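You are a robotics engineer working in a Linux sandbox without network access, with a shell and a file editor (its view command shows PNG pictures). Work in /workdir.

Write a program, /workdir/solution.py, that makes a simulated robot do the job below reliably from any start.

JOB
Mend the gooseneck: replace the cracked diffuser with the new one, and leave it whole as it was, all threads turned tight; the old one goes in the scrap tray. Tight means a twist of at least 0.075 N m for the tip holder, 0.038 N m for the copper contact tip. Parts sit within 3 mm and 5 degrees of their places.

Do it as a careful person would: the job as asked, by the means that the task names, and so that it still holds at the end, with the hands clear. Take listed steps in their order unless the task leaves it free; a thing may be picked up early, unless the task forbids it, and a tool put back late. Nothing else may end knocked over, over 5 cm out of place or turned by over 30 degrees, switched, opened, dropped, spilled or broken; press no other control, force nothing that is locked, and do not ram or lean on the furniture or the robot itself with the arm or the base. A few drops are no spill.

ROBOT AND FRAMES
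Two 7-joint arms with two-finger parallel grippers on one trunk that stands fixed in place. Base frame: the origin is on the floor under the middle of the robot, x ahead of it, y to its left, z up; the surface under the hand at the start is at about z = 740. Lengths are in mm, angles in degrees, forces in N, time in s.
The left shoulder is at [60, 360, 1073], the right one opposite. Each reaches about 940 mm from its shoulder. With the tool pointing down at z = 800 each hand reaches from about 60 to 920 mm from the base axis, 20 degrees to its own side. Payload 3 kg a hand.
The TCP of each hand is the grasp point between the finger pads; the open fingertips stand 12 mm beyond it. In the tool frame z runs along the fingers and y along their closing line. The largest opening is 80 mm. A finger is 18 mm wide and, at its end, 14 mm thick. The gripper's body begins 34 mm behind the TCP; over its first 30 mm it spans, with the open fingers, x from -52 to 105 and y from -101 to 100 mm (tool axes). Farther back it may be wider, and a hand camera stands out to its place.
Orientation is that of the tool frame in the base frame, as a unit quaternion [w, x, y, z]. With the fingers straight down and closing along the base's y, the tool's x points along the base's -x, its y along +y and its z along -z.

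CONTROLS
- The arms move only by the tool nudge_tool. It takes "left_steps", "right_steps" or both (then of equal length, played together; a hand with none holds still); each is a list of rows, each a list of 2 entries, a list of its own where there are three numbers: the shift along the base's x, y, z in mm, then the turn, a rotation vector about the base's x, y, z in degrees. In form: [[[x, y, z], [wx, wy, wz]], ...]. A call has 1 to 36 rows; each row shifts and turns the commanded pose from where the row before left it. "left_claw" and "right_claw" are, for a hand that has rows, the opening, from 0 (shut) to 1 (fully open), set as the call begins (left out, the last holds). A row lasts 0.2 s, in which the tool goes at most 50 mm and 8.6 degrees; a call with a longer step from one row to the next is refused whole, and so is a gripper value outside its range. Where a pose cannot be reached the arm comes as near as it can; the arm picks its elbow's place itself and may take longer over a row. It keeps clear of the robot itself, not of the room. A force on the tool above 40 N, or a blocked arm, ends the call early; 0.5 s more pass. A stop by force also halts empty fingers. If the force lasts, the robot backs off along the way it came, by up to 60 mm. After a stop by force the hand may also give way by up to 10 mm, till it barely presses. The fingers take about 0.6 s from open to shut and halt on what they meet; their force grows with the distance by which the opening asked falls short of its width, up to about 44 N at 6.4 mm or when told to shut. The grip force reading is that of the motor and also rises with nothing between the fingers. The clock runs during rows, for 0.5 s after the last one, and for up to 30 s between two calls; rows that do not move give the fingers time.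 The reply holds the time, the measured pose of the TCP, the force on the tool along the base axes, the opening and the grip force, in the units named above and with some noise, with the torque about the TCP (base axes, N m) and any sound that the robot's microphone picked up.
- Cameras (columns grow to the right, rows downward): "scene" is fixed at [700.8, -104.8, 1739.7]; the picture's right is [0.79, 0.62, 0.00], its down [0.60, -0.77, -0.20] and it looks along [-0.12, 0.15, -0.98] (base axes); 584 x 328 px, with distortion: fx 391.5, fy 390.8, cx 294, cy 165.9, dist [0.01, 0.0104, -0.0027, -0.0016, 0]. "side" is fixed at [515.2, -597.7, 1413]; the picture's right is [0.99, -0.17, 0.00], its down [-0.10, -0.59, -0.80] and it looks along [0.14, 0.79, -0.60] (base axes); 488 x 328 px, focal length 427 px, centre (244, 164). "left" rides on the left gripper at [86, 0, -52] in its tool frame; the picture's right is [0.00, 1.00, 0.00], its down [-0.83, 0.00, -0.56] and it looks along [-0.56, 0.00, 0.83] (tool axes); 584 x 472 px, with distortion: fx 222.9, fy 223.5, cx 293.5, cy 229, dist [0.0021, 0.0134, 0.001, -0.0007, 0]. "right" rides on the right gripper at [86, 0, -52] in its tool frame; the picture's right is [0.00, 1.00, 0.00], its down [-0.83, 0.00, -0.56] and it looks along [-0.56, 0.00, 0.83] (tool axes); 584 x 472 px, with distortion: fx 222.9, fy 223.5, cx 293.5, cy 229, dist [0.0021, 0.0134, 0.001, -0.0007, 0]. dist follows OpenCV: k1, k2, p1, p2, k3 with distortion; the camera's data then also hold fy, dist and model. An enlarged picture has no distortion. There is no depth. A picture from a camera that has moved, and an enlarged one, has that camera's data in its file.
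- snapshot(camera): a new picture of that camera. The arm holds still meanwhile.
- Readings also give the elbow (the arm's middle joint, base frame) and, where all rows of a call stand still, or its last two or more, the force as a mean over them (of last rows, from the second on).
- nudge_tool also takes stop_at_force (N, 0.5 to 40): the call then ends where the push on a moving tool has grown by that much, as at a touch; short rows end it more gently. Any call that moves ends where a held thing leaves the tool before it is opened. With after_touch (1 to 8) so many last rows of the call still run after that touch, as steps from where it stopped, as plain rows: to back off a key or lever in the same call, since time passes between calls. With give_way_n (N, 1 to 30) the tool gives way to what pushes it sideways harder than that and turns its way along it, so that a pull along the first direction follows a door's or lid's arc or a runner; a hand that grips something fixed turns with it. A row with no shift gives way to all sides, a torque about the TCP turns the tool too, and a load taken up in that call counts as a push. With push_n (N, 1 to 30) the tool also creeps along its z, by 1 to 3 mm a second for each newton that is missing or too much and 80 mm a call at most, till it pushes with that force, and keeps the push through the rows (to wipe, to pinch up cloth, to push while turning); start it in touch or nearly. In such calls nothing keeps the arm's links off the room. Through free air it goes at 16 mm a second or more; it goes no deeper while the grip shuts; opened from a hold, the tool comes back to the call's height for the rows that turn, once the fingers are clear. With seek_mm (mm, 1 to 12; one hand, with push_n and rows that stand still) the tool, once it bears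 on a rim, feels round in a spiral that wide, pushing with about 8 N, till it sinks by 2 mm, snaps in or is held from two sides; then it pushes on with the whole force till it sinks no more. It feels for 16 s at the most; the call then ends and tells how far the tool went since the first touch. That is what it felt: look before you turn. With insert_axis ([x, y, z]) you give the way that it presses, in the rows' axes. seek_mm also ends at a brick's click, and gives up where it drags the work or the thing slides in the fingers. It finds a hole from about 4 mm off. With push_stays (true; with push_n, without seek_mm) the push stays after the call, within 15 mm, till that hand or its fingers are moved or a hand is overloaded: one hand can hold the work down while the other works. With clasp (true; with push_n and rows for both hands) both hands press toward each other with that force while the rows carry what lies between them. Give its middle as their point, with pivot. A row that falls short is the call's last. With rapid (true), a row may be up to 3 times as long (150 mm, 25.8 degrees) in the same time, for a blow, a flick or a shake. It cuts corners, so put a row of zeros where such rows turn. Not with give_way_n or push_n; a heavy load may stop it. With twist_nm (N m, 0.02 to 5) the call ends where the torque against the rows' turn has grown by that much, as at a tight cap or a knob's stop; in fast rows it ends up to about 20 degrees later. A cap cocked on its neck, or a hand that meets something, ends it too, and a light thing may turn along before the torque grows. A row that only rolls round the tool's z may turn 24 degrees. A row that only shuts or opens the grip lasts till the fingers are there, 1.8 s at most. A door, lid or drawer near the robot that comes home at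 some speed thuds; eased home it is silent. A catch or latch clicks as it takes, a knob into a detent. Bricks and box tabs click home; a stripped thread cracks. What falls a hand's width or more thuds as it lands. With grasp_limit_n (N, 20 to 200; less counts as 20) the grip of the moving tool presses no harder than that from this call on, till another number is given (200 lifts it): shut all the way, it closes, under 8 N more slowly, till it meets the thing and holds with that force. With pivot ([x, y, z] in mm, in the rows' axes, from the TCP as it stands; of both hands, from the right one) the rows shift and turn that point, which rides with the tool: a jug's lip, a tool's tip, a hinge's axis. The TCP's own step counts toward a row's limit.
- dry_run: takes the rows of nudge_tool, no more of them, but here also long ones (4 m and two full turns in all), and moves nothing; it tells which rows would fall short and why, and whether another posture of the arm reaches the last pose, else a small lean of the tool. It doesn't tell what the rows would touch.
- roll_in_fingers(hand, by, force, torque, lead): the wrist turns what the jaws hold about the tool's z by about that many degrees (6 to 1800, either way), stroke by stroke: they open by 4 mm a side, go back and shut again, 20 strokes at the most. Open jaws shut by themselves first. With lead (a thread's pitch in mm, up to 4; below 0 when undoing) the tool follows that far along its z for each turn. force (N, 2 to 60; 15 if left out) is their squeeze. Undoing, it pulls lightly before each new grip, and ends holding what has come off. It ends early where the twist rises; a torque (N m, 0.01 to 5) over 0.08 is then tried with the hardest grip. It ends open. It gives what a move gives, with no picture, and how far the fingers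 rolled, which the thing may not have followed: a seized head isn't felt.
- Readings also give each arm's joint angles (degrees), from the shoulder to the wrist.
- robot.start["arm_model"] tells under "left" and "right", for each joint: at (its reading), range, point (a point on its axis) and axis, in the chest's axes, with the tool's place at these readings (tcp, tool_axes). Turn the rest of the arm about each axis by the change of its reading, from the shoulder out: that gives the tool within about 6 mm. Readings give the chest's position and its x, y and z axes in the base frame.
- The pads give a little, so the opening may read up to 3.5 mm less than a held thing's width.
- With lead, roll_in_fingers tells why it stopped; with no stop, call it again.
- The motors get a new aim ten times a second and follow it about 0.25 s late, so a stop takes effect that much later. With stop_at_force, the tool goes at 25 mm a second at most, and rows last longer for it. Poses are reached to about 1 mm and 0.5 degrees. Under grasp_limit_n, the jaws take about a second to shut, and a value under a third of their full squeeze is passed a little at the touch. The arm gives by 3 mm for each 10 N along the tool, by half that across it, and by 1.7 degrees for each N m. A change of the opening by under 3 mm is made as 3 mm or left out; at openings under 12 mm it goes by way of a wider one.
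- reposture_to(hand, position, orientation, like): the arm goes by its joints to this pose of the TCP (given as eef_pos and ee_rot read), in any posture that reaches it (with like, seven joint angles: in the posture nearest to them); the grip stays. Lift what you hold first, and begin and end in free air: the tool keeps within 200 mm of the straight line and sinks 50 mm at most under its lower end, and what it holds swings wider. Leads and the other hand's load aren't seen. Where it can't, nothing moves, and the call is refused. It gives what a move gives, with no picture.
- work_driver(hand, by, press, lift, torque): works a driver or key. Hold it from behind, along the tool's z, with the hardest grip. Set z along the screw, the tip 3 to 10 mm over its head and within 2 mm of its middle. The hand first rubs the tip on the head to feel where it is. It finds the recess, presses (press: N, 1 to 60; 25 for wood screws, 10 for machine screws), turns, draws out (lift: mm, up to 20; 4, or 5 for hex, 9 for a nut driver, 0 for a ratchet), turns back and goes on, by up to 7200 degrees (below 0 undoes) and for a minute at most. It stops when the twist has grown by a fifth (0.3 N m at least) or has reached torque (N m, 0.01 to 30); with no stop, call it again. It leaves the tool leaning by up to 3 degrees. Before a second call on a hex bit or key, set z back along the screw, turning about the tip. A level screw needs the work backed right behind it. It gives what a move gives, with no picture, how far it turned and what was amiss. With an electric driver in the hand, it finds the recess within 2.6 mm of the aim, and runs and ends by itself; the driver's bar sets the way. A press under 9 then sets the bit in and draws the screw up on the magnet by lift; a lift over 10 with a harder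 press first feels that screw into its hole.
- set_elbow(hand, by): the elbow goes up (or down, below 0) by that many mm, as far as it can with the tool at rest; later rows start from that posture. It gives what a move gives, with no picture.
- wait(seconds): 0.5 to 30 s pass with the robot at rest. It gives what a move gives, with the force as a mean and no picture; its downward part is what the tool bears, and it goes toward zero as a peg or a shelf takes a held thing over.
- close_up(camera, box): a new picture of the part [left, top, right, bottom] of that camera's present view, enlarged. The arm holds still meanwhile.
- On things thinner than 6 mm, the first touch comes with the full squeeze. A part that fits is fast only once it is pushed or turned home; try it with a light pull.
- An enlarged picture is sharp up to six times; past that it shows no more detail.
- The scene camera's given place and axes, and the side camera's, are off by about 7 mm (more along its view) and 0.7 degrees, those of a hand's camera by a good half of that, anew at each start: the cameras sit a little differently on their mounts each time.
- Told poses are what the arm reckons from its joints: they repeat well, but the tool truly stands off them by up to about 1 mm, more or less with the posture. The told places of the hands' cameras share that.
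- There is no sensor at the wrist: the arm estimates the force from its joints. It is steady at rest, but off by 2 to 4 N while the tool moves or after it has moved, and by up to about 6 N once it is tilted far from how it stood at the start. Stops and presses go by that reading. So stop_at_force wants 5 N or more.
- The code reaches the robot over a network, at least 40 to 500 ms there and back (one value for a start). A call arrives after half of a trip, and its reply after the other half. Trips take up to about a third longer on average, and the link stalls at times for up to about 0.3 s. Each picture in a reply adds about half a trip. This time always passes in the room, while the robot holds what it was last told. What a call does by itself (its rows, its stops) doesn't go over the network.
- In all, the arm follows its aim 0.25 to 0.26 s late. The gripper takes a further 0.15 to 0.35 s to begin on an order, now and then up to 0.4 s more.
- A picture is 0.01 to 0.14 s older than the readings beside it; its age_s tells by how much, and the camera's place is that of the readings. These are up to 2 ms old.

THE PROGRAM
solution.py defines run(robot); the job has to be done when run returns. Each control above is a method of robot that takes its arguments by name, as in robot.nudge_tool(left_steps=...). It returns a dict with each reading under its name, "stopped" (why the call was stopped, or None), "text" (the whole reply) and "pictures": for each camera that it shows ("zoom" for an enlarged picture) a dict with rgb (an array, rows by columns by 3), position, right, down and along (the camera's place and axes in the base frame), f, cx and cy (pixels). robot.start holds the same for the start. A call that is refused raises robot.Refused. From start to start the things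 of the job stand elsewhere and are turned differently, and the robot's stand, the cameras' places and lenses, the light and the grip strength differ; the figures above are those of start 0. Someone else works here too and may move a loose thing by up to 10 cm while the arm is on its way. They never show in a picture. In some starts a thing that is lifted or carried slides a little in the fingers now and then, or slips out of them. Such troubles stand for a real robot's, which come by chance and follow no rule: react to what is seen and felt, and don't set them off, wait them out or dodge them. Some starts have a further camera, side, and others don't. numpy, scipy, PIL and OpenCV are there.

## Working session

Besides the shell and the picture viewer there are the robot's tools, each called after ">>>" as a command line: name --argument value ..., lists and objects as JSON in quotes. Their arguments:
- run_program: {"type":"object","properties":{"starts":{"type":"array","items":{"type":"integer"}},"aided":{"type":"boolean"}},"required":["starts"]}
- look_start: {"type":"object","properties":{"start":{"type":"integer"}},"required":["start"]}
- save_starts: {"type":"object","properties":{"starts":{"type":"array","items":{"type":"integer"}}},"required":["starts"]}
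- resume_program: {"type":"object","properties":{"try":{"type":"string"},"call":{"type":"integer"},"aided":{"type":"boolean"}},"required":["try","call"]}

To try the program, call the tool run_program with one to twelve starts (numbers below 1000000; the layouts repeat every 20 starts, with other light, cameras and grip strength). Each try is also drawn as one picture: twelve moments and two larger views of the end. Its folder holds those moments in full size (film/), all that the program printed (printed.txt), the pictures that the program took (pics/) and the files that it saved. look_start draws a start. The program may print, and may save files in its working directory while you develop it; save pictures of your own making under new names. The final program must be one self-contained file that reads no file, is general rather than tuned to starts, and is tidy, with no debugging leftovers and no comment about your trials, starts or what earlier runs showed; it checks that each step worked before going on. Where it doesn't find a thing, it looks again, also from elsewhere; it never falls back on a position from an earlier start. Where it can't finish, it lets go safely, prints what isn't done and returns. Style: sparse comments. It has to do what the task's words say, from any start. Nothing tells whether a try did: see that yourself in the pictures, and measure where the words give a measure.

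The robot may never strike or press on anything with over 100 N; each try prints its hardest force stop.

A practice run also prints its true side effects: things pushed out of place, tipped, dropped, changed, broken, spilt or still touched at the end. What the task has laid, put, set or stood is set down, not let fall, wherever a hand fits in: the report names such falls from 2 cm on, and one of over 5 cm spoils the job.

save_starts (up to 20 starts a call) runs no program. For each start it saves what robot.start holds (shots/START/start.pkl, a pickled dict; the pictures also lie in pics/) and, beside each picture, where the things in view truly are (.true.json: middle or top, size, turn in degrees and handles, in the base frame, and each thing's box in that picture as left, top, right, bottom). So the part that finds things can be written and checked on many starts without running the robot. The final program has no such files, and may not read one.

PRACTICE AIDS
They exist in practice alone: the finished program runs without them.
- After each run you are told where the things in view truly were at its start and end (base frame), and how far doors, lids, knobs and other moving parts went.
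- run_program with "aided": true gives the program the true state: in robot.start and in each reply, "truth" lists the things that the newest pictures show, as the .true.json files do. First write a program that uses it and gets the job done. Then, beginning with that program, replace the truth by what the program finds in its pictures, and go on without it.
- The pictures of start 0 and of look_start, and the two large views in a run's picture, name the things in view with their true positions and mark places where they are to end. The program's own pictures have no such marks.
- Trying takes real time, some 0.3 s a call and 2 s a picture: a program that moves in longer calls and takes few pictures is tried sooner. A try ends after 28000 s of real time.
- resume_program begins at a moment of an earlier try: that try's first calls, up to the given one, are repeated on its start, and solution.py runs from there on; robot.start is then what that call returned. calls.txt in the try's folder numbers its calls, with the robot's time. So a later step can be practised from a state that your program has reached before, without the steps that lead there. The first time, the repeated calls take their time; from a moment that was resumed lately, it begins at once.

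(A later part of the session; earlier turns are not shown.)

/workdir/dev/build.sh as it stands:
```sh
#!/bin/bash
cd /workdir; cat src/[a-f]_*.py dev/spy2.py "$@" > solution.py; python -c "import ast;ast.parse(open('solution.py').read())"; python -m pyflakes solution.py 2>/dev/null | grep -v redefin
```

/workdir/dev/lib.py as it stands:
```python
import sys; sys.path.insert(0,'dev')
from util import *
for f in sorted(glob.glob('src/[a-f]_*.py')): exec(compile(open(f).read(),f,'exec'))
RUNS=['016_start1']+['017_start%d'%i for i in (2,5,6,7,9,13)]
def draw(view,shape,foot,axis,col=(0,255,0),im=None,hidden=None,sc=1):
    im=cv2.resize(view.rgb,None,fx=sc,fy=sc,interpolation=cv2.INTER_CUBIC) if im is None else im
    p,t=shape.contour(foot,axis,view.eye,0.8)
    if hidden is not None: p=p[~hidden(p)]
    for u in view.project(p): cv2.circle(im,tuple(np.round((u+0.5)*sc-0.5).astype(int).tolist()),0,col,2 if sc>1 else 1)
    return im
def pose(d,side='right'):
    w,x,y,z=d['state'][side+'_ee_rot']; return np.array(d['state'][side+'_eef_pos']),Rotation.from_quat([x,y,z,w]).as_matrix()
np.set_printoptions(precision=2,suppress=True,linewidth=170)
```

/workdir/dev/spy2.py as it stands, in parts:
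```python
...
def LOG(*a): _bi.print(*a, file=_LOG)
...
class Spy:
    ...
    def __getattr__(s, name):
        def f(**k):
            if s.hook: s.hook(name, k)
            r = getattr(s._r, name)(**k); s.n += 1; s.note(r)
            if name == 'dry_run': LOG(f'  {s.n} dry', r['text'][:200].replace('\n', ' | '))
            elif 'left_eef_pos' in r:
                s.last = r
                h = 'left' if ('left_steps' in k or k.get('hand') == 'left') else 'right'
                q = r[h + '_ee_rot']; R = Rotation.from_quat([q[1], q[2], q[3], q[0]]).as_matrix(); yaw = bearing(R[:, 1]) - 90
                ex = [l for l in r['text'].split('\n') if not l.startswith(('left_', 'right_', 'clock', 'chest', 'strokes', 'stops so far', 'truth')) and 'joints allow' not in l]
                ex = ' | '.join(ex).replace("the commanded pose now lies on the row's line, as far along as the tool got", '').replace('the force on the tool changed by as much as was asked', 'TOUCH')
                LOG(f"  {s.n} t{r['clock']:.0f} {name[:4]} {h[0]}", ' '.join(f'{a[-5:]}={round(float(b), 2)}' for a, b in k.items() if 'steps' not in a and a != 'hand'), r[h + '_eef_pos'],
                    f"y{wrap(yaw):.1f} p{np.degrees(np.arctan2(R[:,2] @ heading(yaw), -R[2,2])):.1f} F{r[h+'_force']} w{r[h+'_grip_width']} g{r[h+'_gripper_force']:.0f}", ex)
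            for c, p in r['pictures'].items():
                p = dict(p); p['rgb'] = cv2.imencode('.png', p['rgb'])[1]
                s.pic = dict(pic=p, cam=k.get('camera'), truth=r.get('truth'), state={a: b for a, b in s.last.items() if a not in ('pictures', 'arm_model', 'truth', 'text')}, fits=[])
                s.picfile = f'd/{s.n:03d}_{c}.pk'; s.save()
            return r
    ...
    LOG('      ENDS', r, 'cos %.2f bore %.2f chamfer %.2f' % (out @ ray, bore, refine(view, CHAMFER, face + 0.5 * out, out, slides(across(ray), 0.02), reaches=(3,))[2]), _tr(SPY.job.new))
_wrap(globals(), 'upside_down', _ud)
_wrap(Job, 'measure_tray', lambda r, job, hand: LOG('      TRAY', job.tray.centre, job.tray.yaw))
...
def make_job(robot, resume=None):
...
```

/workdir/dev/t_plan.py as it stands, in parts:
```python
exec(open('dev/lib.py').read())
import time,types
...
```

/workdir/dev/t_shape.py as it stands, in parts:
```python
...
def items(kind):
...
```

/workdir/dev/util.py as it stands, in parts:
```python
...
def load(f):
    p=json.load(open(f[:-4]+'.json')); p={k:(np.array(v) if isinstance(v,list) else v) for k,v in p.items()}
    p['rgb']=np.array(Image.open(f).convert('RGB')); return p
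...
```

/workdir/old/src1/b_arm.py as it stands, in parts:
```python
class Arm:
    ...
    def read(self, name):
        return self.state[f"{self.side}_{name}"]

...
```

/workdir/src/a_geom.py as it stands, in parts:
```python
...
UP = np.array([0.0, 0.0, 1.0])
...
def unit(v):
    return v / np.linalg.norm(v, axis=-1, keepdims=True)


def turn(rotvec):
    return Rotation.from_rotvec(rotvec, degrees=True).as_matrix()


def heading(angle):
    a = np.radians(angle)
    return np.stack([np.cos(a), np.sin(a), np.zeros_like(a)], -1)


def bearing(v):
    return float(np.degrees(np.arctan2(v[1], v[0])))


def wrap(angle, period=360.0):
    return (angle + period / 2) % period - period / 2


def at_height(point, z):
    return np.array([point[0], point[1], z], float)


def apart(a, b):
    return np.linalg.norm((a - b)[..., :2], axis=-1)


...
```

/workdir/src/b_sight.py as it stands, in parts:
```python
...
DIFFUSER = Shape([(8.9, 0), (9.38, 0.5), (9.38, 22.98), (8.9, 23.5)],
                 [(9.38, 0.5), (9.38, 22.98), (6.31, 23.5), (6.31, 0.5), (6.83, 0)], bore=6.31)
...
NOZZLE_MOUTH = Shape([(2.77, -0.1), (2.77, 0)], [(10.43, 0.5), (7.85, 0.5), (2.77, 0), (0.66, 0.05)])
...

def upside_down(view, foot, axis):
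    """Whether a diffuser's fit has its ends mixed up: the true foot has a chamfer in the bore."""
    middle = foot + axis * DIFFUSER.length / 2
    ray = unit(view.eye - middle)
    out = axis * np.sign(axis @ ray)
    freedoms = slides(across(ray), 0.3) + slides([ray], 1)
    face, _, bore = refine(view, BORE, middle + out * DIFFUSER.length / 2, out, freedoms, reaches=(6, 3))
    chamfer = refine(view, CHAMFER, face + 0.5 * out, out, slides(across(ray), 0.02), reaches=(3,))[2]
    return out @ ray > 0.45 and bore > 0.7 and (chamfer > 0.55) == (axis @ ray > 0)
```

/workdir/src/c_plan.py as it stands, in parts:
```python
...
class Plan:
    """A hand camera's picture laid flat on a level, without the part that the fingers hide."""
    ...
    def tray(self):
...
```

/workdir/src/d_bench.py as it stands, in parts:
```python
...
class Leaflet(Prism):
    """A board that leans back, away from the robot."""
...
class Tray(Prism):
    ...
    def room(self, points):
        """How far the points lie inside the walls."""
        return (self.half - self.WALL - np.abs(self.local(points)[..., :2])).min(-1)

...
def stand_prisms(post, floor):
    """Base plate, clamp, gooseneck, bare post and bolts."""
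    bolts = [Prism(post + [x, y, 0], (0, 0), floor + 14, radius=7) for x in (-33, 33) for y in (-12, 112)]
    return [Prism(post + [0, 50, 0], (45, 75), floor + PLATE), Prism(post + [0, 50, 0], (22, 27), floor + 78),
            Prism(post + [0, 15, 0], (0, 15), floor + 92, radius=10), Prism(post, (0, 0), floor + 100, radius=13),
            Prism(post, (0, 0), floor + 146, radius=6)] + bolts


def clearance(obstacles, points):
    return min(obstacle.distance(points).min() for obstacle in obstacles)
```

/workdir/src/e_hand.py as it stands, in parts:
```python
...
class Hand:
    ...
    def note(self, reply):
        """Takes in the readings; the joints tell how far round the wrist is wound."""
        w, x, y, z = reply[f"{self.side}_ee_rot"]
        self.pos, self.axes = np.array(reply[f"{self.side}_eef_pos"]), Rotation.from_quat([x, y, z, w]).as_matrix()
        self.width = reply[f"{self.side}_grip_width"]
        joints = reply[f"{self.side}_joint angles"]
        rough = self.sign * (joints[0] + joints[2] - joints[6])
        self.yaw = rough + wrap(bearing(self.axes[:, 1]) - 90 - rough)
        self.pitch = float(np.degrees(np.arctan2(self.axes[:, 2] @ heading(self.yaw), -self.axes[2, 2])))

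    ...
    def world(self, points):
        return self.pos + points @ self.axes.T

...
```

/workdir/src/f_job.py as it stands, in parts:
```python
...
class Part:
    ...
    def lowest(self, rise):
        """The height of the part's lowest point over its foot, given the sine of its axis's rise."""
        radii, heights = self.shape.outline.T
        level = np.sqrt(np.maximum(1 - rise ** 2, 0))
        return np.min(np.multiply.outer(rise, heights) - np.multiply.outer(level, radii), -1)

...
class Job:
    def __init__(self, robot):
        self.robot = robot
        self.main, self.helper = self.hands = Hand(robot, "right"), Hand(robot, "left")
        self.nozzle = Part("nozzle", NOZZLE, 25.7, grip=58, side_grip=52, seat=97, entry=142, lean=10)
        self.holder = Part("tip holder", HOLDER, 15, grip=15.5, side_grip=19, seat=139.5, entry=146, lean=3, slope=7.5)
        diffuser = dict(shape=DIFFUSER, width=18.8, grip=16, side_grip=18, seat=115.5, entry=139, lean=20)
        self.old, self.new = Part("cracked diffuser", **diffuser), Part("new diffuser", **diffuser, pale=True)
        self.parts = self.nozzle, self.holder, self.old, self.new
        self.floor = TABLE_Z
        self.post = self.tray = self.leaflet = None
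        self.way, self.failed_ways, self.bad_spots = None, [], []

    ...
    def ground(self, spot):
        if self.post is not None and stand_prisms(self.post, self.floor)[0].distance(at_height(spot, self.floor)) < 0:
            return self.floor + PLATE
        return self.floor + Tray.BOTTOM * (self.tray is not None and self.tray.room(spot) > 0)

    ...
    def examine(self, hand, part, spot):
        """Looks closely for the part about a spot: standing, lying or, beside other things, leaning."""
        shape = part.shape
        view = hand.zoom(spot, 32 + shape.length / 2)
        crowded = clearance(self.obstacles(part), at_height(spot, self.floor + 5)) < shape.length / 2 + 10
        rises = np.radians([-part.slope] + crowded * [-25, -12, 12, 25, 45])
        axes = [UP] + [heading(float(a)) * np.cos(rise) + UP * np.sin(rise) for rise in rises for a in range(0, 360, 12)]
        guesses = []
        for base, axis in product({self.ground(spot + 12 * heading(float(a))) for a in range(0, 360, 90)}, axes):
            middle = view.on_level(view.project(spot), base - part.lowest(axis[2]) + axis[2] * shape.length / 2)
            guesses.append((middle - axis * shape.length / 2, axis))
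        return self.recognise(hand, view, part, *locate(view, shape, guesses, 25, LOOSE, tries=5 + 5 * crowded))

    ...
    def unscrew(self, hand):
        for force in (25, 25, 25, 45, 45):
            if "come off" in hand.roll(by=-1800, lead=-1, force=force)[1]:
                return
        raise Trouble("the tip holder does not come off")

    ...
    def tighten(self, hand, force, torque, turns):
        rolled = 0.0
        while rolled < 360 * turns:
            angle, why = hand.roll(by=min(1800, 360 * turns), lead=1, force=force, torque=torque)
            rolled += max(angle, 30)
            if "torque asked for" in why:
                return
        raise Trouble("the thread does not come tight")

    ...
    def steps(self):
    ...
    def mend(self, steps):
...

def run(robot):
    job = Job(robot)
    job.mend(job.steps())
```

>>> run_program --starts '[23,24,28,30,31,32,34,35,36,37,38,39]' --aided true

```text
start 23: the program crashed; ended at 5 s after 6 calls; force stops 0; side effects: none; picture: runs/021_start23/film.png
truly, at the start (base frame, mm): new diffuser middle [696.0, -172.0, 752.0], turned -63.0 degrees; copper contact tip middle [710.0, -10.0, 906.0], turned -90.0 degrees; copper gas nozzle middle [710.0, -10.0, 879.0], turned -90.0 degrees; scrap tray inside top [730.0, 260.0, 744.0], turned -90.0 degrees
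truly, at the end (base frame, mm): new diffuser middle [696.0, -172.0, 752.0], turned -63.0 degrees; copper contact tip middle [710.0, -10.0, 906.0], turned -90.0 degrees; copper gas nozzle middle [710.0, -10.0, 879.0], turned -90.0 degrees; scrap tray inside top [730.0, 260.0, 744.0], turned -90.0 degrees; scrap tray middle [730.0, 260.0, 755.0], turned -90.0 degrees
Traceback (most recent call last):
  File "solution.py", line 1336, in run
    job = make_job(robot); job.mend(job.steps())
                           ~~~~~~~~^^^^^^^^^^^^^
  File "solution.py", line 1229, in mend
    if not self.attempt(step, subject):
           ~~~~~~~~~~~~^^^^^^^^^^^^^^^
  File "solution.py", line 1282, in new
    r = old(*a, **k)
  File "solution.py", line 1204, in attempt
    step(subject)
    ~~~~^^^^^^^^^
  File "solution.py", line 1214, in <lambda>
    return [("look over the bench", lambda _: self.survey(), None),
                                              ~~~~~~~~~~~^^
  File "solution.py", line 1282, in new
    r = old(*a, **k)
  File "solution.py", line 739, in survey
    self.scan(hand, view, self.new)
    ~~~~~~~~~^^^^^^^^^^^^^^^^^^^^^^
  File "solution.py", line 857, in scan
    return any(self.examine(hand, part, spot) for spot in spots)
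  File "solution.py", line 857, in <genexpr>
    return any(self.examine(hand, part, spot) for spot in spots)
               ~~~~~~~~~~~~^^^^^^^^^^^^^^^^^^
  File "solution.py", line 833, in examine
    rises = np.radians([-part.slope] + crowded * [-25, -12, 12, 25, 45])
                                       ~~~~~~~~^~~~~~~~~~~~~~~~~~~~~~~~
TypeError: can't multiply sequence by non-int of type 'numpy.bool'

start 24: the program crashed; ended at 3 s after 6 calls; force stops 0; side effects: none; picture: runs/021_start24/film.png
truly, at the start (base frame, mm): new diffuser middle [801.0, -158.0, 752.0], turned -151.0 degrees; copper contact tip middle [660.0, -60.0, 906.0], turned -90.0 degrees; copper gas nozzle middle [660.0, -60.0, 879.0], turned -90.0 degrees; scrap tray inside top [680.0, 210.0, 744.0], turned -90.0 degrees; scrap tray middle [680.0, 210.0, 755.0], turned -90.0 degrees; spare parts carton middle [840.0, -390.0, 755.0], turned -98.0 degrees
truly, at the end (base frame, mm): new diffuser middle [801.0, -158.0, 752.0], turned -151.0 degrees; copper contact tip middle [660.0, -60.0, 906.0], turned -90.0 degrees; copper gas nozzle middle [660.0, -60.0, 879.0], turned -90.0 degrees; scrap tray inside top [680.0, 210.0, 744.0], turned -90.0 degrees; scrap tray middle [680.0, 210.0, 755.0], turned -90.0 degrees
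Traceback (most recent call last):
  File "solution.py", line 1336, in run
    job = make_job(robot); job.mend(job.steps())
                           ~~~~~~~~^^^^^^^^^^^^^
  File "solution.py", line 1229, in mend
    if not self.attempt(step, subject):
           ~~~~~~~~~~~~^^^^^^^^^^^^^^^
  File "solution.py", line 1282, in new
    r = old(*a, **k)
  File "solution.py", line 1204, in attempt
    step(subject)
    ~~~~^^^^^^^^^
  File "solution.py", line 1214, in <lambda>
    return [("look over the bench", lambda _: self.survey(), None),
                                              ~~~~~~~~~~~^^
  File "solution.py", line 1282, in new
    r = old(*a, **k)
  File "solution.py", line 739, in survey
    self.scan(hand, view, self.new)
    ~~~~~~~~~^^^^^^^^^^^^^^^^^^^^^^
  File "solution.py", line 857, in scan
    return any(self.examine(hand, part, spot) for spot in spots)
  File "solution.py", line 857, in <genexpr>
    return any(self.examine(hand, part, spot) for spot in spots)
               ~~~~~~~~~~~~^^^^^^^^^^^^^^^^^^
  File "solution.py", line 833, in examine
    rises = np.radians([-part.slope] + crowded * [-25, -12, 12, 25, 45])
                                       ~~~~~~~~^~~~~~~~~~~~~~~~~~~~~~~~
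TypeError: can't multiply sequence by non-int of type 'numpy.bool'

start 28: the program crashed; ended at 4 s after 6 calls; force stops 0; side effects: none; picture: runs/021_start28/film.png
truly, at the start (base frame, mm): new diffuser middle [805.0, -206.0, 752.0], turned 79.0 degrees; copper contact tip middle [660.0, -60.0, 906.0], turned -90.0 degrees; copper gas nozzle middle [660.0, -60.0, 879.0], turned -90.0 degrees; scrap tray inside top [680.0, 210.0, 744.0], turned -90.0 degrees; scrap tray middle [680.0, 210.0, 755.0], turned -90.0 degrees
truly, at the end (base frame, mm): new diffuser middle [805.0, -206.0, 752.0], turned 79.0 degrees; copper contact tip middle [660.0, -60.0, 906.0], turned -90.0 degrees; copper gas nozzle middle [660.0, -60.0, 879.0], turned -90.0 degrees; scrap tray inside top [680.0, 210.0, 744.0], turned -90.0 degrees; scrap tray middle [680.0, 210.0, 755.0], turned -90.0 degrees
Traceback (most recent call last):
  File "solution.py", line 1336, in run
    job = make_job(robot); job.mend(job.steps())
                           ~~~~~~~~^^^^^^^^^^^^^
  File "solution.py", line 1229, in mend
    if not self.attempt(step, subject):
           ~~~~~~~~~~~~^^^^^^^^^^^^^^^
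  File "solution.py", line 1282, in new
    r = old(*a, **k)
  File "solution.py", line 1204, in attempt
    step(subject)
    ~~~~^^^^^^^^^
  File "solution.py", line 1214, in <lambda>
    return [("look over the bench", lambda _: self.survey(), None),
                                              ~~~~~~~~~~~^^
  File "solution.py", line 1282, in new
    r = old(*a, **k)
  File "solution.py", line 739, in survey
    self.scan(hand, view, self.new)
    ~~~~~~~~~^^^^^^^^^^^^^^^^^^^^^^
  File "solution.py", line 857, in scan
    return any(self.examine(hand, part, spot) for spot in spots)
  File "solution.py", line 857, in <genexpr>
    return any(self.examine(hand, part, spot) for spot in spots)
               ~~~~~~~~~~~~^^^^^^^^^^^^^^^^^^
  File "solution.py", line 833, in examine
    rises = np.radians([-part.slope] + crowded * [-25, -12, 12, 25, 45])
                                       ~~~~~~~~^~~~~~~~~~~~~~~~~~~~~~~~
TypeError: can't multiply sequence by non-int of type 'numpy.bool'

start 30: the program crashed; ended at 5 s after 6 calls; force stops 0; side effects: none; picture: runs/021_start30/film.png
truly, at the start (base frame, mm): new diffuser middle [637.0, -243.0, 752.0], turned 176.0 degrees; tip holder middle [660.0, -160.0, 888.0], turned -90.0 degrees; copper contact tip middle [660.0, -160.0, 906.0], turned -90.0 degrees; copper gas nozzle middle [660.0, -160.0, 879.0], turned -90.0 degrees; scrap tray inside top [680.0, 110.0, 744.0], turned -90.0 degrees; scrap tray middle [680.0, 110.0, 755.0], turned -90.0 degrees
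truly, at the end (base frame, mm): new diffuser middle [637.0, -243.0, 752.0], turned 176.0 degrees; tip holder middle [660.0, -160.0, 888.0], turned -90.0 degrees; copper contact tip middle [660.0, -160.0, 906.0], turned -90.0 degrees; copper gas nozzle middle [660.0, -160.0, 879.0], turned -90.0 degrees; scrap tray inside top [680.0, 110.0, 744.0], turned -90.0 degrees; scrap tray middle [680.0, 110.0, 755.0], turned -90.0 degrees; gooseneck leaflet middle [891.0, -184.0, 873.0], turned -96.0 degrees
Traceback (most recent call last):
  File "solution.py", line 1336, in run
    job = make_job(robot); job.mend(job.steps())
                           ~~~~~~~~^^^^^^^^^^^^^
  File "solution.py", line 1229, in mend
    if not self.attempt(step, subject):
           ~~~~~~~~~~~~^^^^^^^^^^^^^^^
  File "solution.py", line 1282, in new
    r = old(*a, **k)
  File "solution.py", line 1204, in attempt
    step(subject)
    ~~~~^^^^^^^^^
  File "solution.py", line 1214, in <lambda>
    return [("look over the bench", lambda _: self.survey(), None),
                                              ~~~~~~~~~~~^^
  File "solution.py", line 1282, in new
    r = old(*a, **k)
  File "solution.py", line 739, in survey
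    self.scan(hand, view, self.new)
    ~~~~~~~~~^^^^^^^^^^^^^^^^^^^^^^
  File "solution.py", line 857, in scan
    return any(self.examine(hand, part, spot) for spot in spots)
  File "solution.py", line 857, in <genexpr>
    return any(self.examine(hand, part, spot) for spot in spots)
               ~~~~~~~~~~~~^^^^^^^^^^^^^^^^^^
  File "solution.py", line 833, in examine
    rises = np.radians([-part.slope] + crowded * [-25, -12, 12, 25, 45])
                                       ~~~~~~~~^~~~~~~~~~~~~~~~~~~~~~~~
TypeError: can't multiply sequence by non-int of type 'numpy.bool'

start 31: the program crashed; ended at 5 s after 6 calls; force stops 0; side effects: none; picture: runs/021_start31/film.png
truly, at the start (base frame, mm): new diffuser middle [753.0, -219.0, 752.0], turned -122.0 degrees; copper gas nozzle middle [710.0, -10.0, 879.0], turned -90.0 degrees; scrap tray inside top [730.0, 260.0, 744.0], turned -90.0 degrees
truly, at the end (base frame, mm): new diffuser middle [753.0, -219.0, 752.0], turned -122.0 degrees; copper contact tip middle [710.0, -10.0, 906.0], turned -90.0 degrees; copper gas nozzle middle [710.0, -10.0, 879.0], turned -90.0 degrees; scrap tray inside top [730.0, 260.0, 744.0], turned -90.0 degrees; scrap tray middle [730.0, 260.0, 755.0], turned -90.0 degrees
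Traceback (most recent call last):
  File "solution.py", line 1336, in run
    job = make_job(robot); job.mend(job.steps())
                           ~~~~~~~~^^^^^^^^^^^^^
  File "solution.py", line 1229, in mend
    if not self.attempt(step, subject):
           ~~~~~~~~~~~~^^^^^^^^^^^^^^^
  File "solution.py", line 1282, in new
    r = old(*a, **k)
  File "solution.py", line 1204, in attempt
    step(subject)
    ~~~~^^^^^^^^^
  File "solution.py", line 1214, in <lambda>
    return [("look over the bench", lambda _: self.survey(), None),
                                              ~~~~~~~~~~~^^
  File "solution.py", line 1282, in new
    r = old(*a, **k)
  File "solution.py", line 739, in survey
    self.scan(hand, view, self.new)
    ~~~~~~~~~^^^^^^^^^^^^^^^^^^^^^^
  File "solution.py", line 857, in scan
    return any(self.examine(hand, part, spot) for spot in spots)
  File "solution.py", line 857, in <genexpr>
    return any(self.examine(hand, part, spot) for spot in spots)
               ~~~~~~~~~~~~^^^^^^^^^^^^^^^^^^
  File "solution.py", line 833, in examine
    rises = np.radians([-part.slope] + crowded * [-25, -12, 12, 25, 45])
                                       ~~~~~~~~^~~~~~~~~~~~~~~~~~~~~~~~
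TypeError: can't multiply sequence by non-int of type 'numpy.bool'

start 32: the program crashed; ended at 4 s after 6 calls; force stops 0; side effects: none; picture: runs/021_start32/film.png
truly, at the start (base frame, mm): new diffuser middle [746.0, -129.0, 752.0], turned -165.0 degrees; copper contact tip middle [660.0, -10.0, 906.0], turned -90.0 degrees; copper gas nozzle middle [660.0, -10.0, 879.0], turned -90.0 degrees; scrap tray inside top [680.0, 260.0, 744.0], turned -90.0 degrees; scrap tray middle [680.0, 260.0, 755.0], turned -90.0 degrees
truly, at the end (base frame, mm): new diffuser middle [746.0, -129.0, 752.0], turned -165.0 degrees; copper contact tip middle [660.0, -10.0, 906.0], turned -90.0 degrees; copper gas nozzle middle [660.0, -10.0, 879.0], turned -90.0 degrees; scrap tray inside top [680.0, 260.0, 744.0], turned -90.0 degrees; scrap tray middle [680.0, 260.0, 755.0], turned -90.0 degrees
Traceback (most recent call last):
  File "solution.py", line 1336, in run
    job = make_job(robot); job.mend(job.steps())
                           ~~~~~~~~^^^^^^^^^^^^^
  File "solution.py", line 1229, in mend
    if not self.attempt(step, subject):
           ~~~~~~~~~~~~^^^^^^^^^^^^^^^
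  File "solution.py", line 1282, in new
    r = old(*a, **k)
  File "solution.py", line 1204, in attempt
    step(subject)
    ~~~~^^^^^^^^^
  File "solution.py", line 1214, in <lambda>
    return [("look over the bench", lambda _: self.survey(), None),
                                              ~~~~~~~~~~~^^
  File "solution.py", line 1282, in new
    r = old(*a, **k)
  File "solution.py", line 739, in survey
    self.scan(hand, view, self.new)
    ~~~~~~~~~^^^^^^^^^^^^^^^^^^^^^^
  File "solution.py", line 857, in scan
    return any(self.examine(hand, part, spot) for spot in spots)
  File "solution.py", line 857, in <genexpr>
    return any(self.examine(hand, part, spot) for spot in spots)
               ~~~~~~~~~~~~^^^^^^^^^^^^^^^^^^
  File "solution.py", line 833, in examine
    rises = np.radians([-part.slope] + crowded * [-25, -12, 12, 25, 45])
                                       ~~~~~~~~^~~~~~~~~~~~~~~~~~~~~~~~
TypeError: can't multiply sequence by non-int of type 'numpy.bool'

start 34: the program crashed; ended at 5 s after 6 calls; force stops 0; side effects: none; picture: runs/021_start34/film.png
truly, at the start (base frame, mm): new diffuser middle [768.0, -255.0, 752.0], turned -155.0 degrees; copper gas nozzle middle [710.0, -110.0, 879.0], turned -90.0 degrees; scrap tray inside top [730.0, 160.0, 744.0], turned -90.0 degrees
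truly, at the end (base frame, mm): new diffuser middle [768.0, -255.0, 752.0], turned -155.0 degrees; copper contact tip middle [710.0, -110.0, 906.0], turned -90.0 degrees; copper gas nozzle middle [710.0, -110.0, 879.0], turned -90.0 degrees; scrap tray inside top [730.0, 160.0, 744.0], turned -90.0 degrees; scrap tray middle [730.0, 160.0, 755.0], turned -90.0 degrees
Traceback (most recent call last):
  File "solution.py", line 1336, in run
    job = make_job(robot); job.mend(job.steps())
                           ~~~~~~~~^^^^^^^^^^^^^
  File "solution.py", line 1229, in mend
    if not self.attempt(step, subject):
           ~~~~~~~~~~~~^^^^^^^^^^^^^^^
  File "solution.py", line 1282, in new
    r = old(*a, **k)
  File "solution.py", line 1204, in attempt
    step(subject)
    ~~~~^^^^^^^^^
  File "solution.py", line 1214, in <lambda>
    return [("look over the bench", lambda _: self.survey(), None),
                                              ~~~~~~~~~~~^^
  File "solution.py", line 1282, in new
    r = old(*a, **k)
  File "solution.py", line 739, in survey
    self.scan(hand, view, self.new)
    ~~~~~~~~~^^^^^^^^^^^^^^^^^^^^^^
  File "solution.py", line 857, in scan
    return any(self.examine(hand, part, spot) for spot in spots)
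  File "solution.py", line 857, in <genexpr>
    return any(self.examine(hand, part, spot) for spot in spots)
               ~~~~~~~~~~~~^^^^^^^^^^^^^^^^^^
  File "solution.py", line 833, in examine
    rises = np.radians([-part.slope] + crowded * [-25, -12, 12, 25, 45])
                                       ~~~~~~~~^~~~~~~~~~~~~~~~~~~~~~~~
TypeError: can't multiply sequence by non-int of type 'numpy.bool'

start 35: the program crashed; ended at 6 s after 6 calls; force stops 0; side effects: none; picture: runs/021_start35/film.png
truly, at the start (base frame, mm): new diffuser middle [714.0, -184.0, 752.0], turned -167.0 degrees; copper contact tip middle [710.0, -110.0, 906.0], turned -90.0 degrees; copper gas nozzle middle [710.0, -110.0, 879.0], turned -90.0 degrees; scrap tray inside top [730.0, 160.0, 744.0], turned -90.0 degrees; scrap tray middle [730.0, 160.0, 755.0], turned -90.0 degrees
truly, at the end (base frame, mm): new diffuser middle [714.0, -184.0, 752.0], turned -167.0 degrees; copper contact tip middle [710.0, -110.0, 906.0], turned -90.0 degrees; copper gas nozzle middle [710.0, -110.0, 879.0], turned -90.0 degrees; scrap tray inside top [730.0, 160.0, 744.0], turned -90.0 degrees; scrap tray middle [730.0, 160.0, 755.0], turned -90.0 degrees
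Traceback (most recent call last):
  File "solution.py", line 1336, in run
    job = make_job(robot); job.mend(job.steps())
                           ~~~~~~~~^^^^^^^^^^^^^
  File "solution.py", line 1229, in mend
    if not self.attempt(step, subject):
           ~~~~~~~~~~~~^^^^^^^^^^^^^^^
  File "solution.py", line 1282, in new
    r = old(*a, **k)
  File "solution.py", line 1204, in attempt
    step(subject)
    ~~~~^^^^^^^^^
  File "solution.py", line 1214, in <lambda>
    return [("look over the bench", lambda _: self.survey(), None),
                                              ~~~~~~~~~~~^^
  File "solution.py", line 1282, in new
    r = old(*a, **k)
  File "solution.py", line 739, in survey
    self.scan(hand, view, self.new)
    ~~~~~~~~~^^^^^^^^^^^^^^^^^^^^^^
  File "solution.py", line 857, in scan
    return any(self.examine(hand, part, spot) for spot in spots)
  File "solution.py", line 857, in <genexpr>
    return any(self.examine(hand, part, spot) for spot in spots)
               ~~~~~~~~~~~~^^^^^^^^^^^^^^^^^^
  File "solution.py", line 833, in examine
    rises = np.radians([-part.slope] + crowded * [-25, -12, 12, 25, 45])
                                       ~~~~~~~~^~~~~~~~~~~~~~~~~~~~~~~~
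TypeError: can't multiply sequence by non-int of type 'numpy.bool'

start 36: the program crashed; ended at 4 s after 6 calls; force stops 0; side effects: none; picture: runs/021_start36/film.png
truly, at the start (base frame, mm): new diffuser middle [804.0, -94.0, 752.0], turned -153.0 degrees; copper contact tip middle [660.0, -60.0, 906.0], turned -90.0 degrees; copper gas nozzle middle [660.0, -60.0, 879.0], turned -90.0 degrees; scrap tray inside top [680.0, 210.0, 744.0], turned -90.0 degrees; scrap tray middle [680.0, 210.0, 755.0], turned -90.0 degrees; spare parts carton middle [840.0, -390.0, 755.0], turned -98.0 degrees
truly, at the end (base frame, mm): new diffuser middle [804.0, -94.0, 752.0], turned -153.0 degrees; copper contact tip middle [660.0, -60.0, 906.0], turned -90.0 degrees; copper gas nozzle middle [660.0, -60.0, 879.0], turned -90.0 degrees; scrap tray inside top [680.0, 210.0, 744.0], turned -90.0 degrees; scrap tray middle [680.0, 210.0, 755.0], turned -90.0 degrees
Traceback (most recent call last):
  File "solution.py", line 1336, in run
    job = make_job(robot); job.mend(job.steps())
                           ~~~~~~~~^^^^^^^^^^^^^
  File "solution.py", line 1229, in mend
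    if not self.attempt(step, subject):
           ~~~~~~~~~~~~^^^^^^^^^^^^^^^
  File "solution.py", line 1282, in new
    r = old(*a, **k)
  File "solution.py", line 1204, in attempt
    step(subject)
    ~~~~^^^^^^^^^
  File "solution.py", line 1214, in <lambda>
    return [("look over the bench", lambda _: self.survey(), None),
                                              ~~~~~~~~~~~^^
  File "solution.py", line 1282, in new
    r = old(*a, **k)
  File "solution.py", line 739, in survey
    self.scan(hand, view, self.new)
    ~~~~~~~~~^^^^^^^^^^^^^^^^^^^^^^
  File "solution.py", line 857, in scan
    return any(self.examine(hand, part, spot) for spot in spots)
  File "solution.py", line 857, in <genexpr>
    return any(self.examine(hand, part, spot) for spot in spots)
               ~~~~~~~~~~~~^^^^^^^^^^^^^^^^^^
  File "solution.py", line 833, in examine
    rises = np.radians([-part.slope] + crowded * [-25, -12, 12, 25, 45])
                                       ~~~~~~~~^~~~~~~~~~~~~~~~~~~~~~~~
TypeError: can't multiply sequence by non-int of type 'numpy.bool'

start 37: the program crashed; ended at 5 s after 6 calls; force stops 0; side effects: none; picture: runs/021_start37/film.png
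truly, at the start (base frame, mm): new diffuser middle [614.0, -52.0, 752.0], turned 121.0 degrees; copper contact tip middle [660.0, 40.0, 906.0], turned -90.0 degrees; copper gas nozzle middle [660.0, 40.0, 879.0], turned -90.0 degrees; scrap tray inside top [680.0, 310.0, 744.0], turned -90.0 degrees; spare parts carton middle [840.0, -290.0, 755.0], turned -98.0 degrees
truly, at the end (base frame, mm): new diffuser middle [614.0, -52.0, 752.0], turned 121.0 degrees; copper contact tip middle [660.0, 40.0, 906.0], turned -90.0 degrees; copper gas nozzle middle [660.0, 40.0, 879.0], turned -90.0 degrees; scrap tray inside top [680.0, 310.0, 744.0], turned -90.0 degrees; scrap tray middle [680.0, 310.0, 755.0], turned -90.0 degrees; gooseneck leaflet middle [867.0, 87.0, 873.0], turned -97.0 degrees
Traceback (most recent call last):
  File "solution.py", line 1336, in run
    job = make_job(robot); job.mend(job.steps())
                           ~~~~~~~~^^^^^^^^^^^^^
  File "solution.py", line 1229, in mend
    if not self.attempt(step, subject):
           ~~~~~~~~~~~~^^^^^^^^^^^^^^^
  File "solution.py", line 1282, in new
    r = old(*a, **k)
  File "solution.py", line 1204, in attempt
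    step(subject)
    ~~~~^^^^^^^^^
  File "solution.py", line 1214, in <lambda>
    return [("look over the bench", lambda _: self.survey(), None),
                                              ~~~~~~~~~~~^^
  File "solution.py", line 1282, in new
    r = old(*a, **k)
  File "solution.py", line 739, in survey
    self.scan(hand, view, self.new)
    ~~~~~~~~~^^^^^^^^^^^^^^^^^^^^^^
  File "solution.py", line 857, in scan
    return any(self.examine(hand, part, spot) for spot in spots)
  File "solution.py", line 857, in <genexpr>
    return any(self.examine(hand, part, spot) for spot in spots)
               ~~~~~~~~~~~~^^^^^^^^^^^^^^^^^^
  File "solution.py", line 833, in examine
    rises = np.radians([-part.slope] + crowded * [-25, -12, 12, 25, 45])
                                       ~~~~~~~~^~~~~~~~~~~~~~~~~~~~~~~~
TypeError: can't multiply sequence by non-int of type 'numpy.bool'

start 38: the program crashed; ended at 4 s after 6 calls; force stops 0; side effects: none; picture: runs/021_start38/film.png
truly, at the start (base frame, mm): new diffuser middle [745.0, -296.0, 752.0], turned 92.0 degrees; copper contact tip middle [660.0, -60.0, 906.0], turned -90.0 degrees; copper gas nozzle middle [660.0, -60.0, 879.0], turned -90.0 degrees; scrap tray inside top [680.0, 210.0, 744.0], turned -90.0 degrees
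truly, at the end (base frame, mm): new diffuser middle [745.0, -296.0, 752.0], turned 92.0 degrees; copper contact tip middle [660.0, -60.0, 906.0], turned -90.0 degrees; copper gas nozzle middle [660.0, -60.0, 879.0], turned -90.0 degrees; scrap tray inside top [680.0, 210.0, 744.0], turned -90.0 degrees; scrap tray middle [680.0, 210.0, 755.0], turned -90.0 degrees
Traceback (most recent call last):
  File "solution.py", line 1336, in run
    job = make_job(robot); job.mend(job.steps())
                           ~~~~~~~~^^^^^^^^^^^^^
  File "solution.py", line 1229, in mend
    if not self.attempt(step, subject):
           ~~~~~~~~~~~~^^^^^^^^^^^^^^^
  File "solution.py", line 1282, in new
    r = old(*a, **k)
  File "solution.py", line 1204, in attempt
    step(subject)
    ~~~~^^^^^^^^^
  File "solution.py", line 1214, in <lambda>
    return [("look over the bench", lambda _: self.survey(), None),
                                              ~~~~~~~~~~~^^
  File "solution.py", line 1282, in new
    r = old(*a, **k)
  File "solution.py", line 739, in survey
    self.scan(hand, view, self.new)
    ~~~~~~~~~^^^^^^^^^^^^^^^^^^^^^^
  File "solution.py", line 857, in scan
    return any(self.examine(hand, part, spot) for spot in spots)
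  File "solution.py", line 857, in <genexpr>
    return any(self.examine(hand, part, spot) for spot in spots)
               ~~~~~~~~~~~~^^^^^^^^^^^^^^^^^^
  File "solution.py", line 833, in examine
    rises = np.radians([-part.slope] + crowded * [-25, -12, 12, 25, 45])
                                       ~~~~~~~~^~~~~~~~~~~~~~~~~~~~~~~~
TypeError: can't multiply sequence by non-int of type 'numpy.bool'

start 39: the program crashed; ended at 3 s after 6 calls; force stops 0; side effects: none; picture: runs/021_start39/film.png
truly, at the start (base frame, mm): new diffuser middle [505.0, -207.0, 752.0], turned -76.0 degrees; copper contact tip middle [660.0, 40.0, 906.0], turned -90.0 degrees; copper gas nozzle middle [660.0, 40.0, 879.0], turned -90.0 degrees; scrap tray inside top [680.0, 310.0, 744.0], turned -90.0 degrees; scrap tray middle [680.0, 310.0, 755.0], turned -90.0 degrees; spare parts carton middle [840.0, -290.0, 755.0], turned -98.0 degrees
truly, at the end (base frame, mm): new diffuser middle [505.0, -207.0, 752.0], turned -76.0 degrees; copper contact tip middle [660.0, 40.0, 906.0], turned -90.0 degrees; copper gas nozzle middle [660.0, 40.0, 879.0], turned -90.0 degrees; scrap tray inside top [680.0, 310.0, 744.0], turned -90.0 degrees; scrap tray middle [680.0, 310.0, 755.0], turned -90.0 degrees
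Traceback (most recent call last):
  File "solution.py", line 1336, in run
    job = make_job(robot); job.mend(job.steps())
                           ~~~~~~~~^^^^^^^^^^^^^
  File "solution.py", line 1229, in mend
    if not self.attempt(step, subject):
           ~~~~~~~~~~~~^^^^^^^^^^^^^^^
  File "solution.py", line 1282, in new
    r = old(*a, **k)
  File "solution.py", line 1204, in attempt
    step(subject)
    ~~~~^^^^^^^^^
  File "solution.py", line 1214, in <lambda>
    return [("look over the bench", lambda _: self.survey(), None),
                                              ~~~~~~~~~~~^^
  File "solution.py", line 1282, in new
    r = old(*a, **k)
  File "solution.py", line 739, in survey
    self.scan(hand, view, self.new)
    ~~~~~~~~~^^^^^^^^^^^^^^^^^^^^^^
  File "solution.py", line 857, in scan
    return any(self.examine(hand, part, spot) for spot in spots)
  File "solution.py", line 857, in <genexpr>
    return any(self.examine(hand, part, spot) for spot in spots)
               ~~~~~~~~~~~~^^^^^^^^^^^^^^^^^^
  File "solution.py", line 833, in examine
    rises = np.radians([-part.slope] + crowded * [-25, -12, 12, 25, 45])
                                       ~~~~~~~~^~~~~~~~~~~~~~~~~~~~~~~~
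TypeError: can't multiply sequence by non-int of type 'numpy.bool'
```

```bash
cd /workdir && python - <<'E'
p='src/f_job.py'; s=open(p).read()
s=s.replace("rises = np.radians([-part.slope] + crowded * [-25, -12, 12, 25, 45])","rises = np.radians([-part.slope, -25, -12, 12, 25, 45] if crowded else [-part.slope])")
s=s.replace("tries=5 + 5 * crowded","tries=10 if crowded else 5")
s=s.replace("upside_down(","ends_mixed_up(")
open(p,'w').write(s)
p='src/b_sight.py'; s=open(p).read()
s=s.replace("upside_down(","ends_mixed_up(").replace("Whether a diffuser's fit has its ends mixed up: the true foot has a chamfer in the bore.","Whether a diffuser's fit is the wrong way round: the true foot has a chamfer in the bore.")
open(p,'w').write(s)
p='dev/spy2.py'; s=open(p).read()
s=s.replace("'upside_down'","'ends_mixed_up'")
s=s[:s.index("def run(robot):")]+'''def guarded(job, steps):
    try: job.mend(steps)
    except Exception as e: LOG(_tb.format_exc()); print('CRASH', repr(e)[:100])
def run(robot):
    job = make_job(robot); guarded(job, job.steps())
'''
open(p,'w').write(s)
E
cat > dev/mock.py <<'E'
"""Kinematic mock: real code paths, vision results overridden by a toy world."""
exec(open('dev/lib.py').read())
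import random, copy, builtins
class Refused(Exception): pass
class Mock:
    Refused=Refused
    def __init__(s,n,seed,pdrop):
        s.start=pickle.load(open(f'shots/{n}/start.pkl','rb')); s.rng=random.Random(seed); s.pdrop=pdrop; s.n=0; s.drops=0
        T={}
        for f in glob.glob(f'shots/{n}/pics/*.true.json'):
            for t in json.load(open(f)): T[t['name']]=t
        s.T=T; s.post=at_height(np.array(T['copper gas nozzle']['centre'],float),0) if 'copper gas nozzle' in T else np.array([660.,-60,0])
        new=np.array(T['new diffuser']['centre'],float) if 'new diffuser' in T else s.post+[50,-150,0]
        s.things={'nozzle':[s.post+837*UP,UP],'tip holder':[s.post+879.5*UP,UP],'cracked diffuser':[s.post+855.5*UP,UP],'new diffuser':[at_height(new,740),UP]}
        s.h={}
        for side in('left','right'):
            w,x,y,z=s.start[side+'_ee_rot']; s.h[side]=dict(p=np.array(s.start[side+'_eef_pos']),R=Rotation.from_quat([x,y,z,w]).as_matrix(),w=80,held=None,yaw=0.)
    def reply(s,text='',stopped=None,**k):
        s.n+=1; r=dict(text=text,stopped=stopped,pictures={},**k)
        for side,h in s.h.items():
            x,y,z,w=Rotation.from_matrix(h['R']).as_quat(); sg=1 if side=='right' else -1
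            r.update({side+'_eef_pos':h['p'].tolist(),side+'_ee_rot':[w,x,y,z],side+'_grip_width':h['w'],side+'_joint angles':[0,0,0,0,0,0,-sg*h['yaw']]})
        return r
    def part(s,name): return [p for p in s.job.parts if p.name==name][0]
    def bottom(s,name):
        foot,axis=s.things[name]; p=s.part(name)
        return foot[2]+p.lowest(axis[2]), (740+p.seat+(4 if name=='tip holder' else 0) if apart(foot,s.post)<3 else 740+4*(s.job.tray.room(foot)>0))
    def settle(s,name,scatter):
        p=s.part(name); foot,axis=s.things[name]; mid=foot+axis*p.shape.length/2
        if not scatter and apart(foot,s.post)<3: s.things[name]=[s.post+UP*(740+p.seat),UP]; return
        if scatter:
            while True:
                m=mid+np.array([s.rng.gauss(0,45),s.rng.gauss(0,45),0]); a=heading(s.rng.uniform(0,360))
                ends=np.array([at_height(m+k*a*max(0,p.shape.length/2-p.shape.radius),758) for k in(-1,0,1)])
                if clearance(stand_prisms(s.post,740)[1:]+[s.job.tray,s.job.leaflet],ends)>p.shape.radius: break
            mid=m; axis=s.rng.choice([UP,-UP,a,a,a]) if p.shape is DIFFUSER else a
        if abs(axis[2])>0.9: axis=UP*np.sign(axis[2])
        else: axis=heading(bearing(axis))*np.cos(np.radians(p.slope))-UP*np.sin(np.radians(p.slope))
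        foot=mid-axis*p.shape.length/2; s.things[name]=[at_height(foot,s.job.ground(mid)-p.lowest(axis[2])),axis]
    def grip(s,side,v):
        h=s.h[side]
        if v>0:
            if h['held']: s.settle(h['held'][0],False)
            h['held']=None; h['w']=80*v
        elif not h['held']:
            h['w']=0
            for name,(foot,axis) in s.things.items():
                p=s.part(name)
                if np.linalg.norm(foot+axis*np.clip((h['p']-foot)@axis,0,p.shape.length)-h['p'])<13:
                    h['held']=name,(foot-h['p'])@h['R'],axis@h['R']; h['w']=p.width-0.5; break
    def nudge_tool(s,stop_at_force=None,**k):
        side='left' if 'left_steps' in k else 'right'; h=s.h[side]; rows=k[side+'_steps']; assert 1<=len(rows)<=36
        json.dumps(rows)
        if side+'_claw' in k: assert 0<=k[side+'_claw']<=1; s.grip(side,k[side+'_claw'])
        drop=s.rng.randrange(len(rows)) if h['held'] and not stop_at_force and len(rows)>4 and s.drops<4 and s.rng.random()<s.pdrop else -1
        for i,(d,w) in enumerate(rows):
            assert np.linalg.norm(d)<=50 and np.linalg.norm(w)<=8.6,(d,w)
            h['p']=h['p']+d; h['R']=turn(w)@h['R']; h['yaw']+=wrap(bearing(h['R'][:,1])-90-h['yaw'])
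            if h['held']:
                name,f,a=h['held']; s.things[name]=[h['p']+h['R']@f,h['R']@a]
                if i==drop: s.settle(name,True); h['held']=None; h['w']=0; s.drops+=1; return s.reply('the held thing left the tool','x')
                b,g=s.bottom(name)
                if stop_at_force and b<=g: return s.reply('as much as was asked','x')
            elif stop_at_force and h['w']==0 and h['p'][2]<934: return s.reply('as much as was asked','x')
        return s.reply()
    def dry_run(s,**k): return s.reply()
    def wait(s,seconds): return s.reply()
    def roll_in_fingers(s,hand,by,**k):
        if by<0: s.grip(hand,0); return s.reply(stopped='come off')
        s.grip(hand,0.3); return s.reply(stopped='torque asked for')
    def snapshot(s,camera):
        p=dict(s.start['pictures'][camera]); h=s.h[camera]; H=s.job.hands[camera=='left']
        ax=h['R']@H.lens_axes; p.update(position=h['p']+h['R']@H.lens,right=ax[:,0],down=ax[:,1],along=ax[:,2])
        r=s.reply(); r['pictures']={camera:p}; return r
    def close_up(s,camera,box):
        json.dumps(box); r=s.snapshot(camera); p=r['pictures'][camera]; k=584/(box[2]-box[0])
        p.update(f=p['f']*k,cx=(p['cx']-box[0])*k,cy=(p['cy']-box[1])*k,dist=None); return r
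REAL=len(sys.argv)>4
_locate,_refine,_emu=locate,refine,ends_mixed_up
def locate(view,shape,guesses,reach,*a,**k):
    if REAL: _locate(view,shape,guesses[:3],reach,*a,**k)
    if shape is NOZZLE_MOUTH: return M.post+920.5*UP,UP,0.9
    for name,(foot,axis) in M.things.items():
        mid=foot+axis*shape.length/2
        if M.part(name).shape is shape and min(np.linalg.norm(mid-f-a*shape.length/2) for f,a in guesses)<reach+6:
            M.seen=name
            if shape is DIFFUSER and max(a@axis for f,a in guesses)<0.9: return foot+axis*shape.length,-axis,0.8
            return foot,axis,0.9
    return guesses[0][0],guesses[0][1],0.3
def refine(view,shape,foot,axis,*a,**k): return foot,axis,0.9
def ends_mixed_up(view,foot,axis):
    _emu(view,foot,axis); return abs(axis@unit(view.eye-foot))>0.45 and axis@M.things['new diffuser'][1]<0
Plan.spots=lambda s,part,leaflet,count:[at_height(M.things[part.name][0]+M.things[part.name][1]*part.shape.length/2,s.points[0,0,2])]
Plan.plain=lambda s,spot,r:True
Plan.tray=lambda s:Tray(M.post+[20,270,0],0)
def find_leaflet(plans): return Leaflet(M.post+[290,0,0],0)
_rec=Job.recognise
def rec(job,hand,view,part,foot,axis,share):
    hand.table_tones=np.array([0,0,100. if M.seen=='new diffuser' else -100.]); return _rec(job,hand,view,part,foot,axis,share)
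Job.recognise=rec
for seed in range(int(sys.argv[1]),int(sys.argv[2])):
    M=Mock(seed%20,seed,float(sys.argv[3])); M.seen=None; M.job=job=Job(M); out=[]
    def print(*a): out.append(str(a[0]))
    job.mend(job.steps())
    ok=all(np.linalg.norm(M.things[p.name][0]-M.post-UP*(740+p.seat))<1 for p in(job.nozzle,job.holder,job.new)) and job.tray.room(M.things[job.old.name][0])>0
    builtins.print(seed,'OK' if ok else 'FAIL',M.n,'drops',M.drops,sorted({o for o in out if 'slipped' not in o and 'mended' not in o}),'' if ok else {n:(t[0]-M.post,t[1]) for n,t in M.things.items()},flush=True)
E
python -c "
import json,glob
print(json.load(open(glob.glob('/workdir/shots/3/pics/*.true.json')[0])).__class__)"; nproc; time python dev/mock.py 0 1 0.0 real 2>&1 | tail -8
```

```text
<class 'dict'>
2
Traceback (most recent call last):
  File "/workdir/dev/mock.py", line 102, in <module>
    M=Mock(seed%20,seed,float(sys.argv[3])); M.seen=None; M.job=job=Job(M); out=[]
  File "/workdir/dev/mock.py", line 11, in __init__
    for t in json.load(open(f)): T[t['name']]=t
                                   ~^^^^^^^^
TypeError: string indices must be integers, not 'str'
real	0m0.960s
user	0m0.813s
sys	0m0.117s
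```

```bash
cd /workdir && python -c "
import json,glob
print(list(json.load(open(glob.glob('/workdir/shots/3/pics/*.true.json')[0])).keys()))"; sed -i "s/for t in json.load(open(f)): T/for t in json.load(open(f))['things']: T/" dev/mock.py; time python dev/mock.py 0 1 0.0 real 2>&1 | tail -8
```

```text
['time_s', 'things']
0 OK 176 drops 0 [] 
real	0m4.615s
user	0m4.589s
sys	0m0.178s
```

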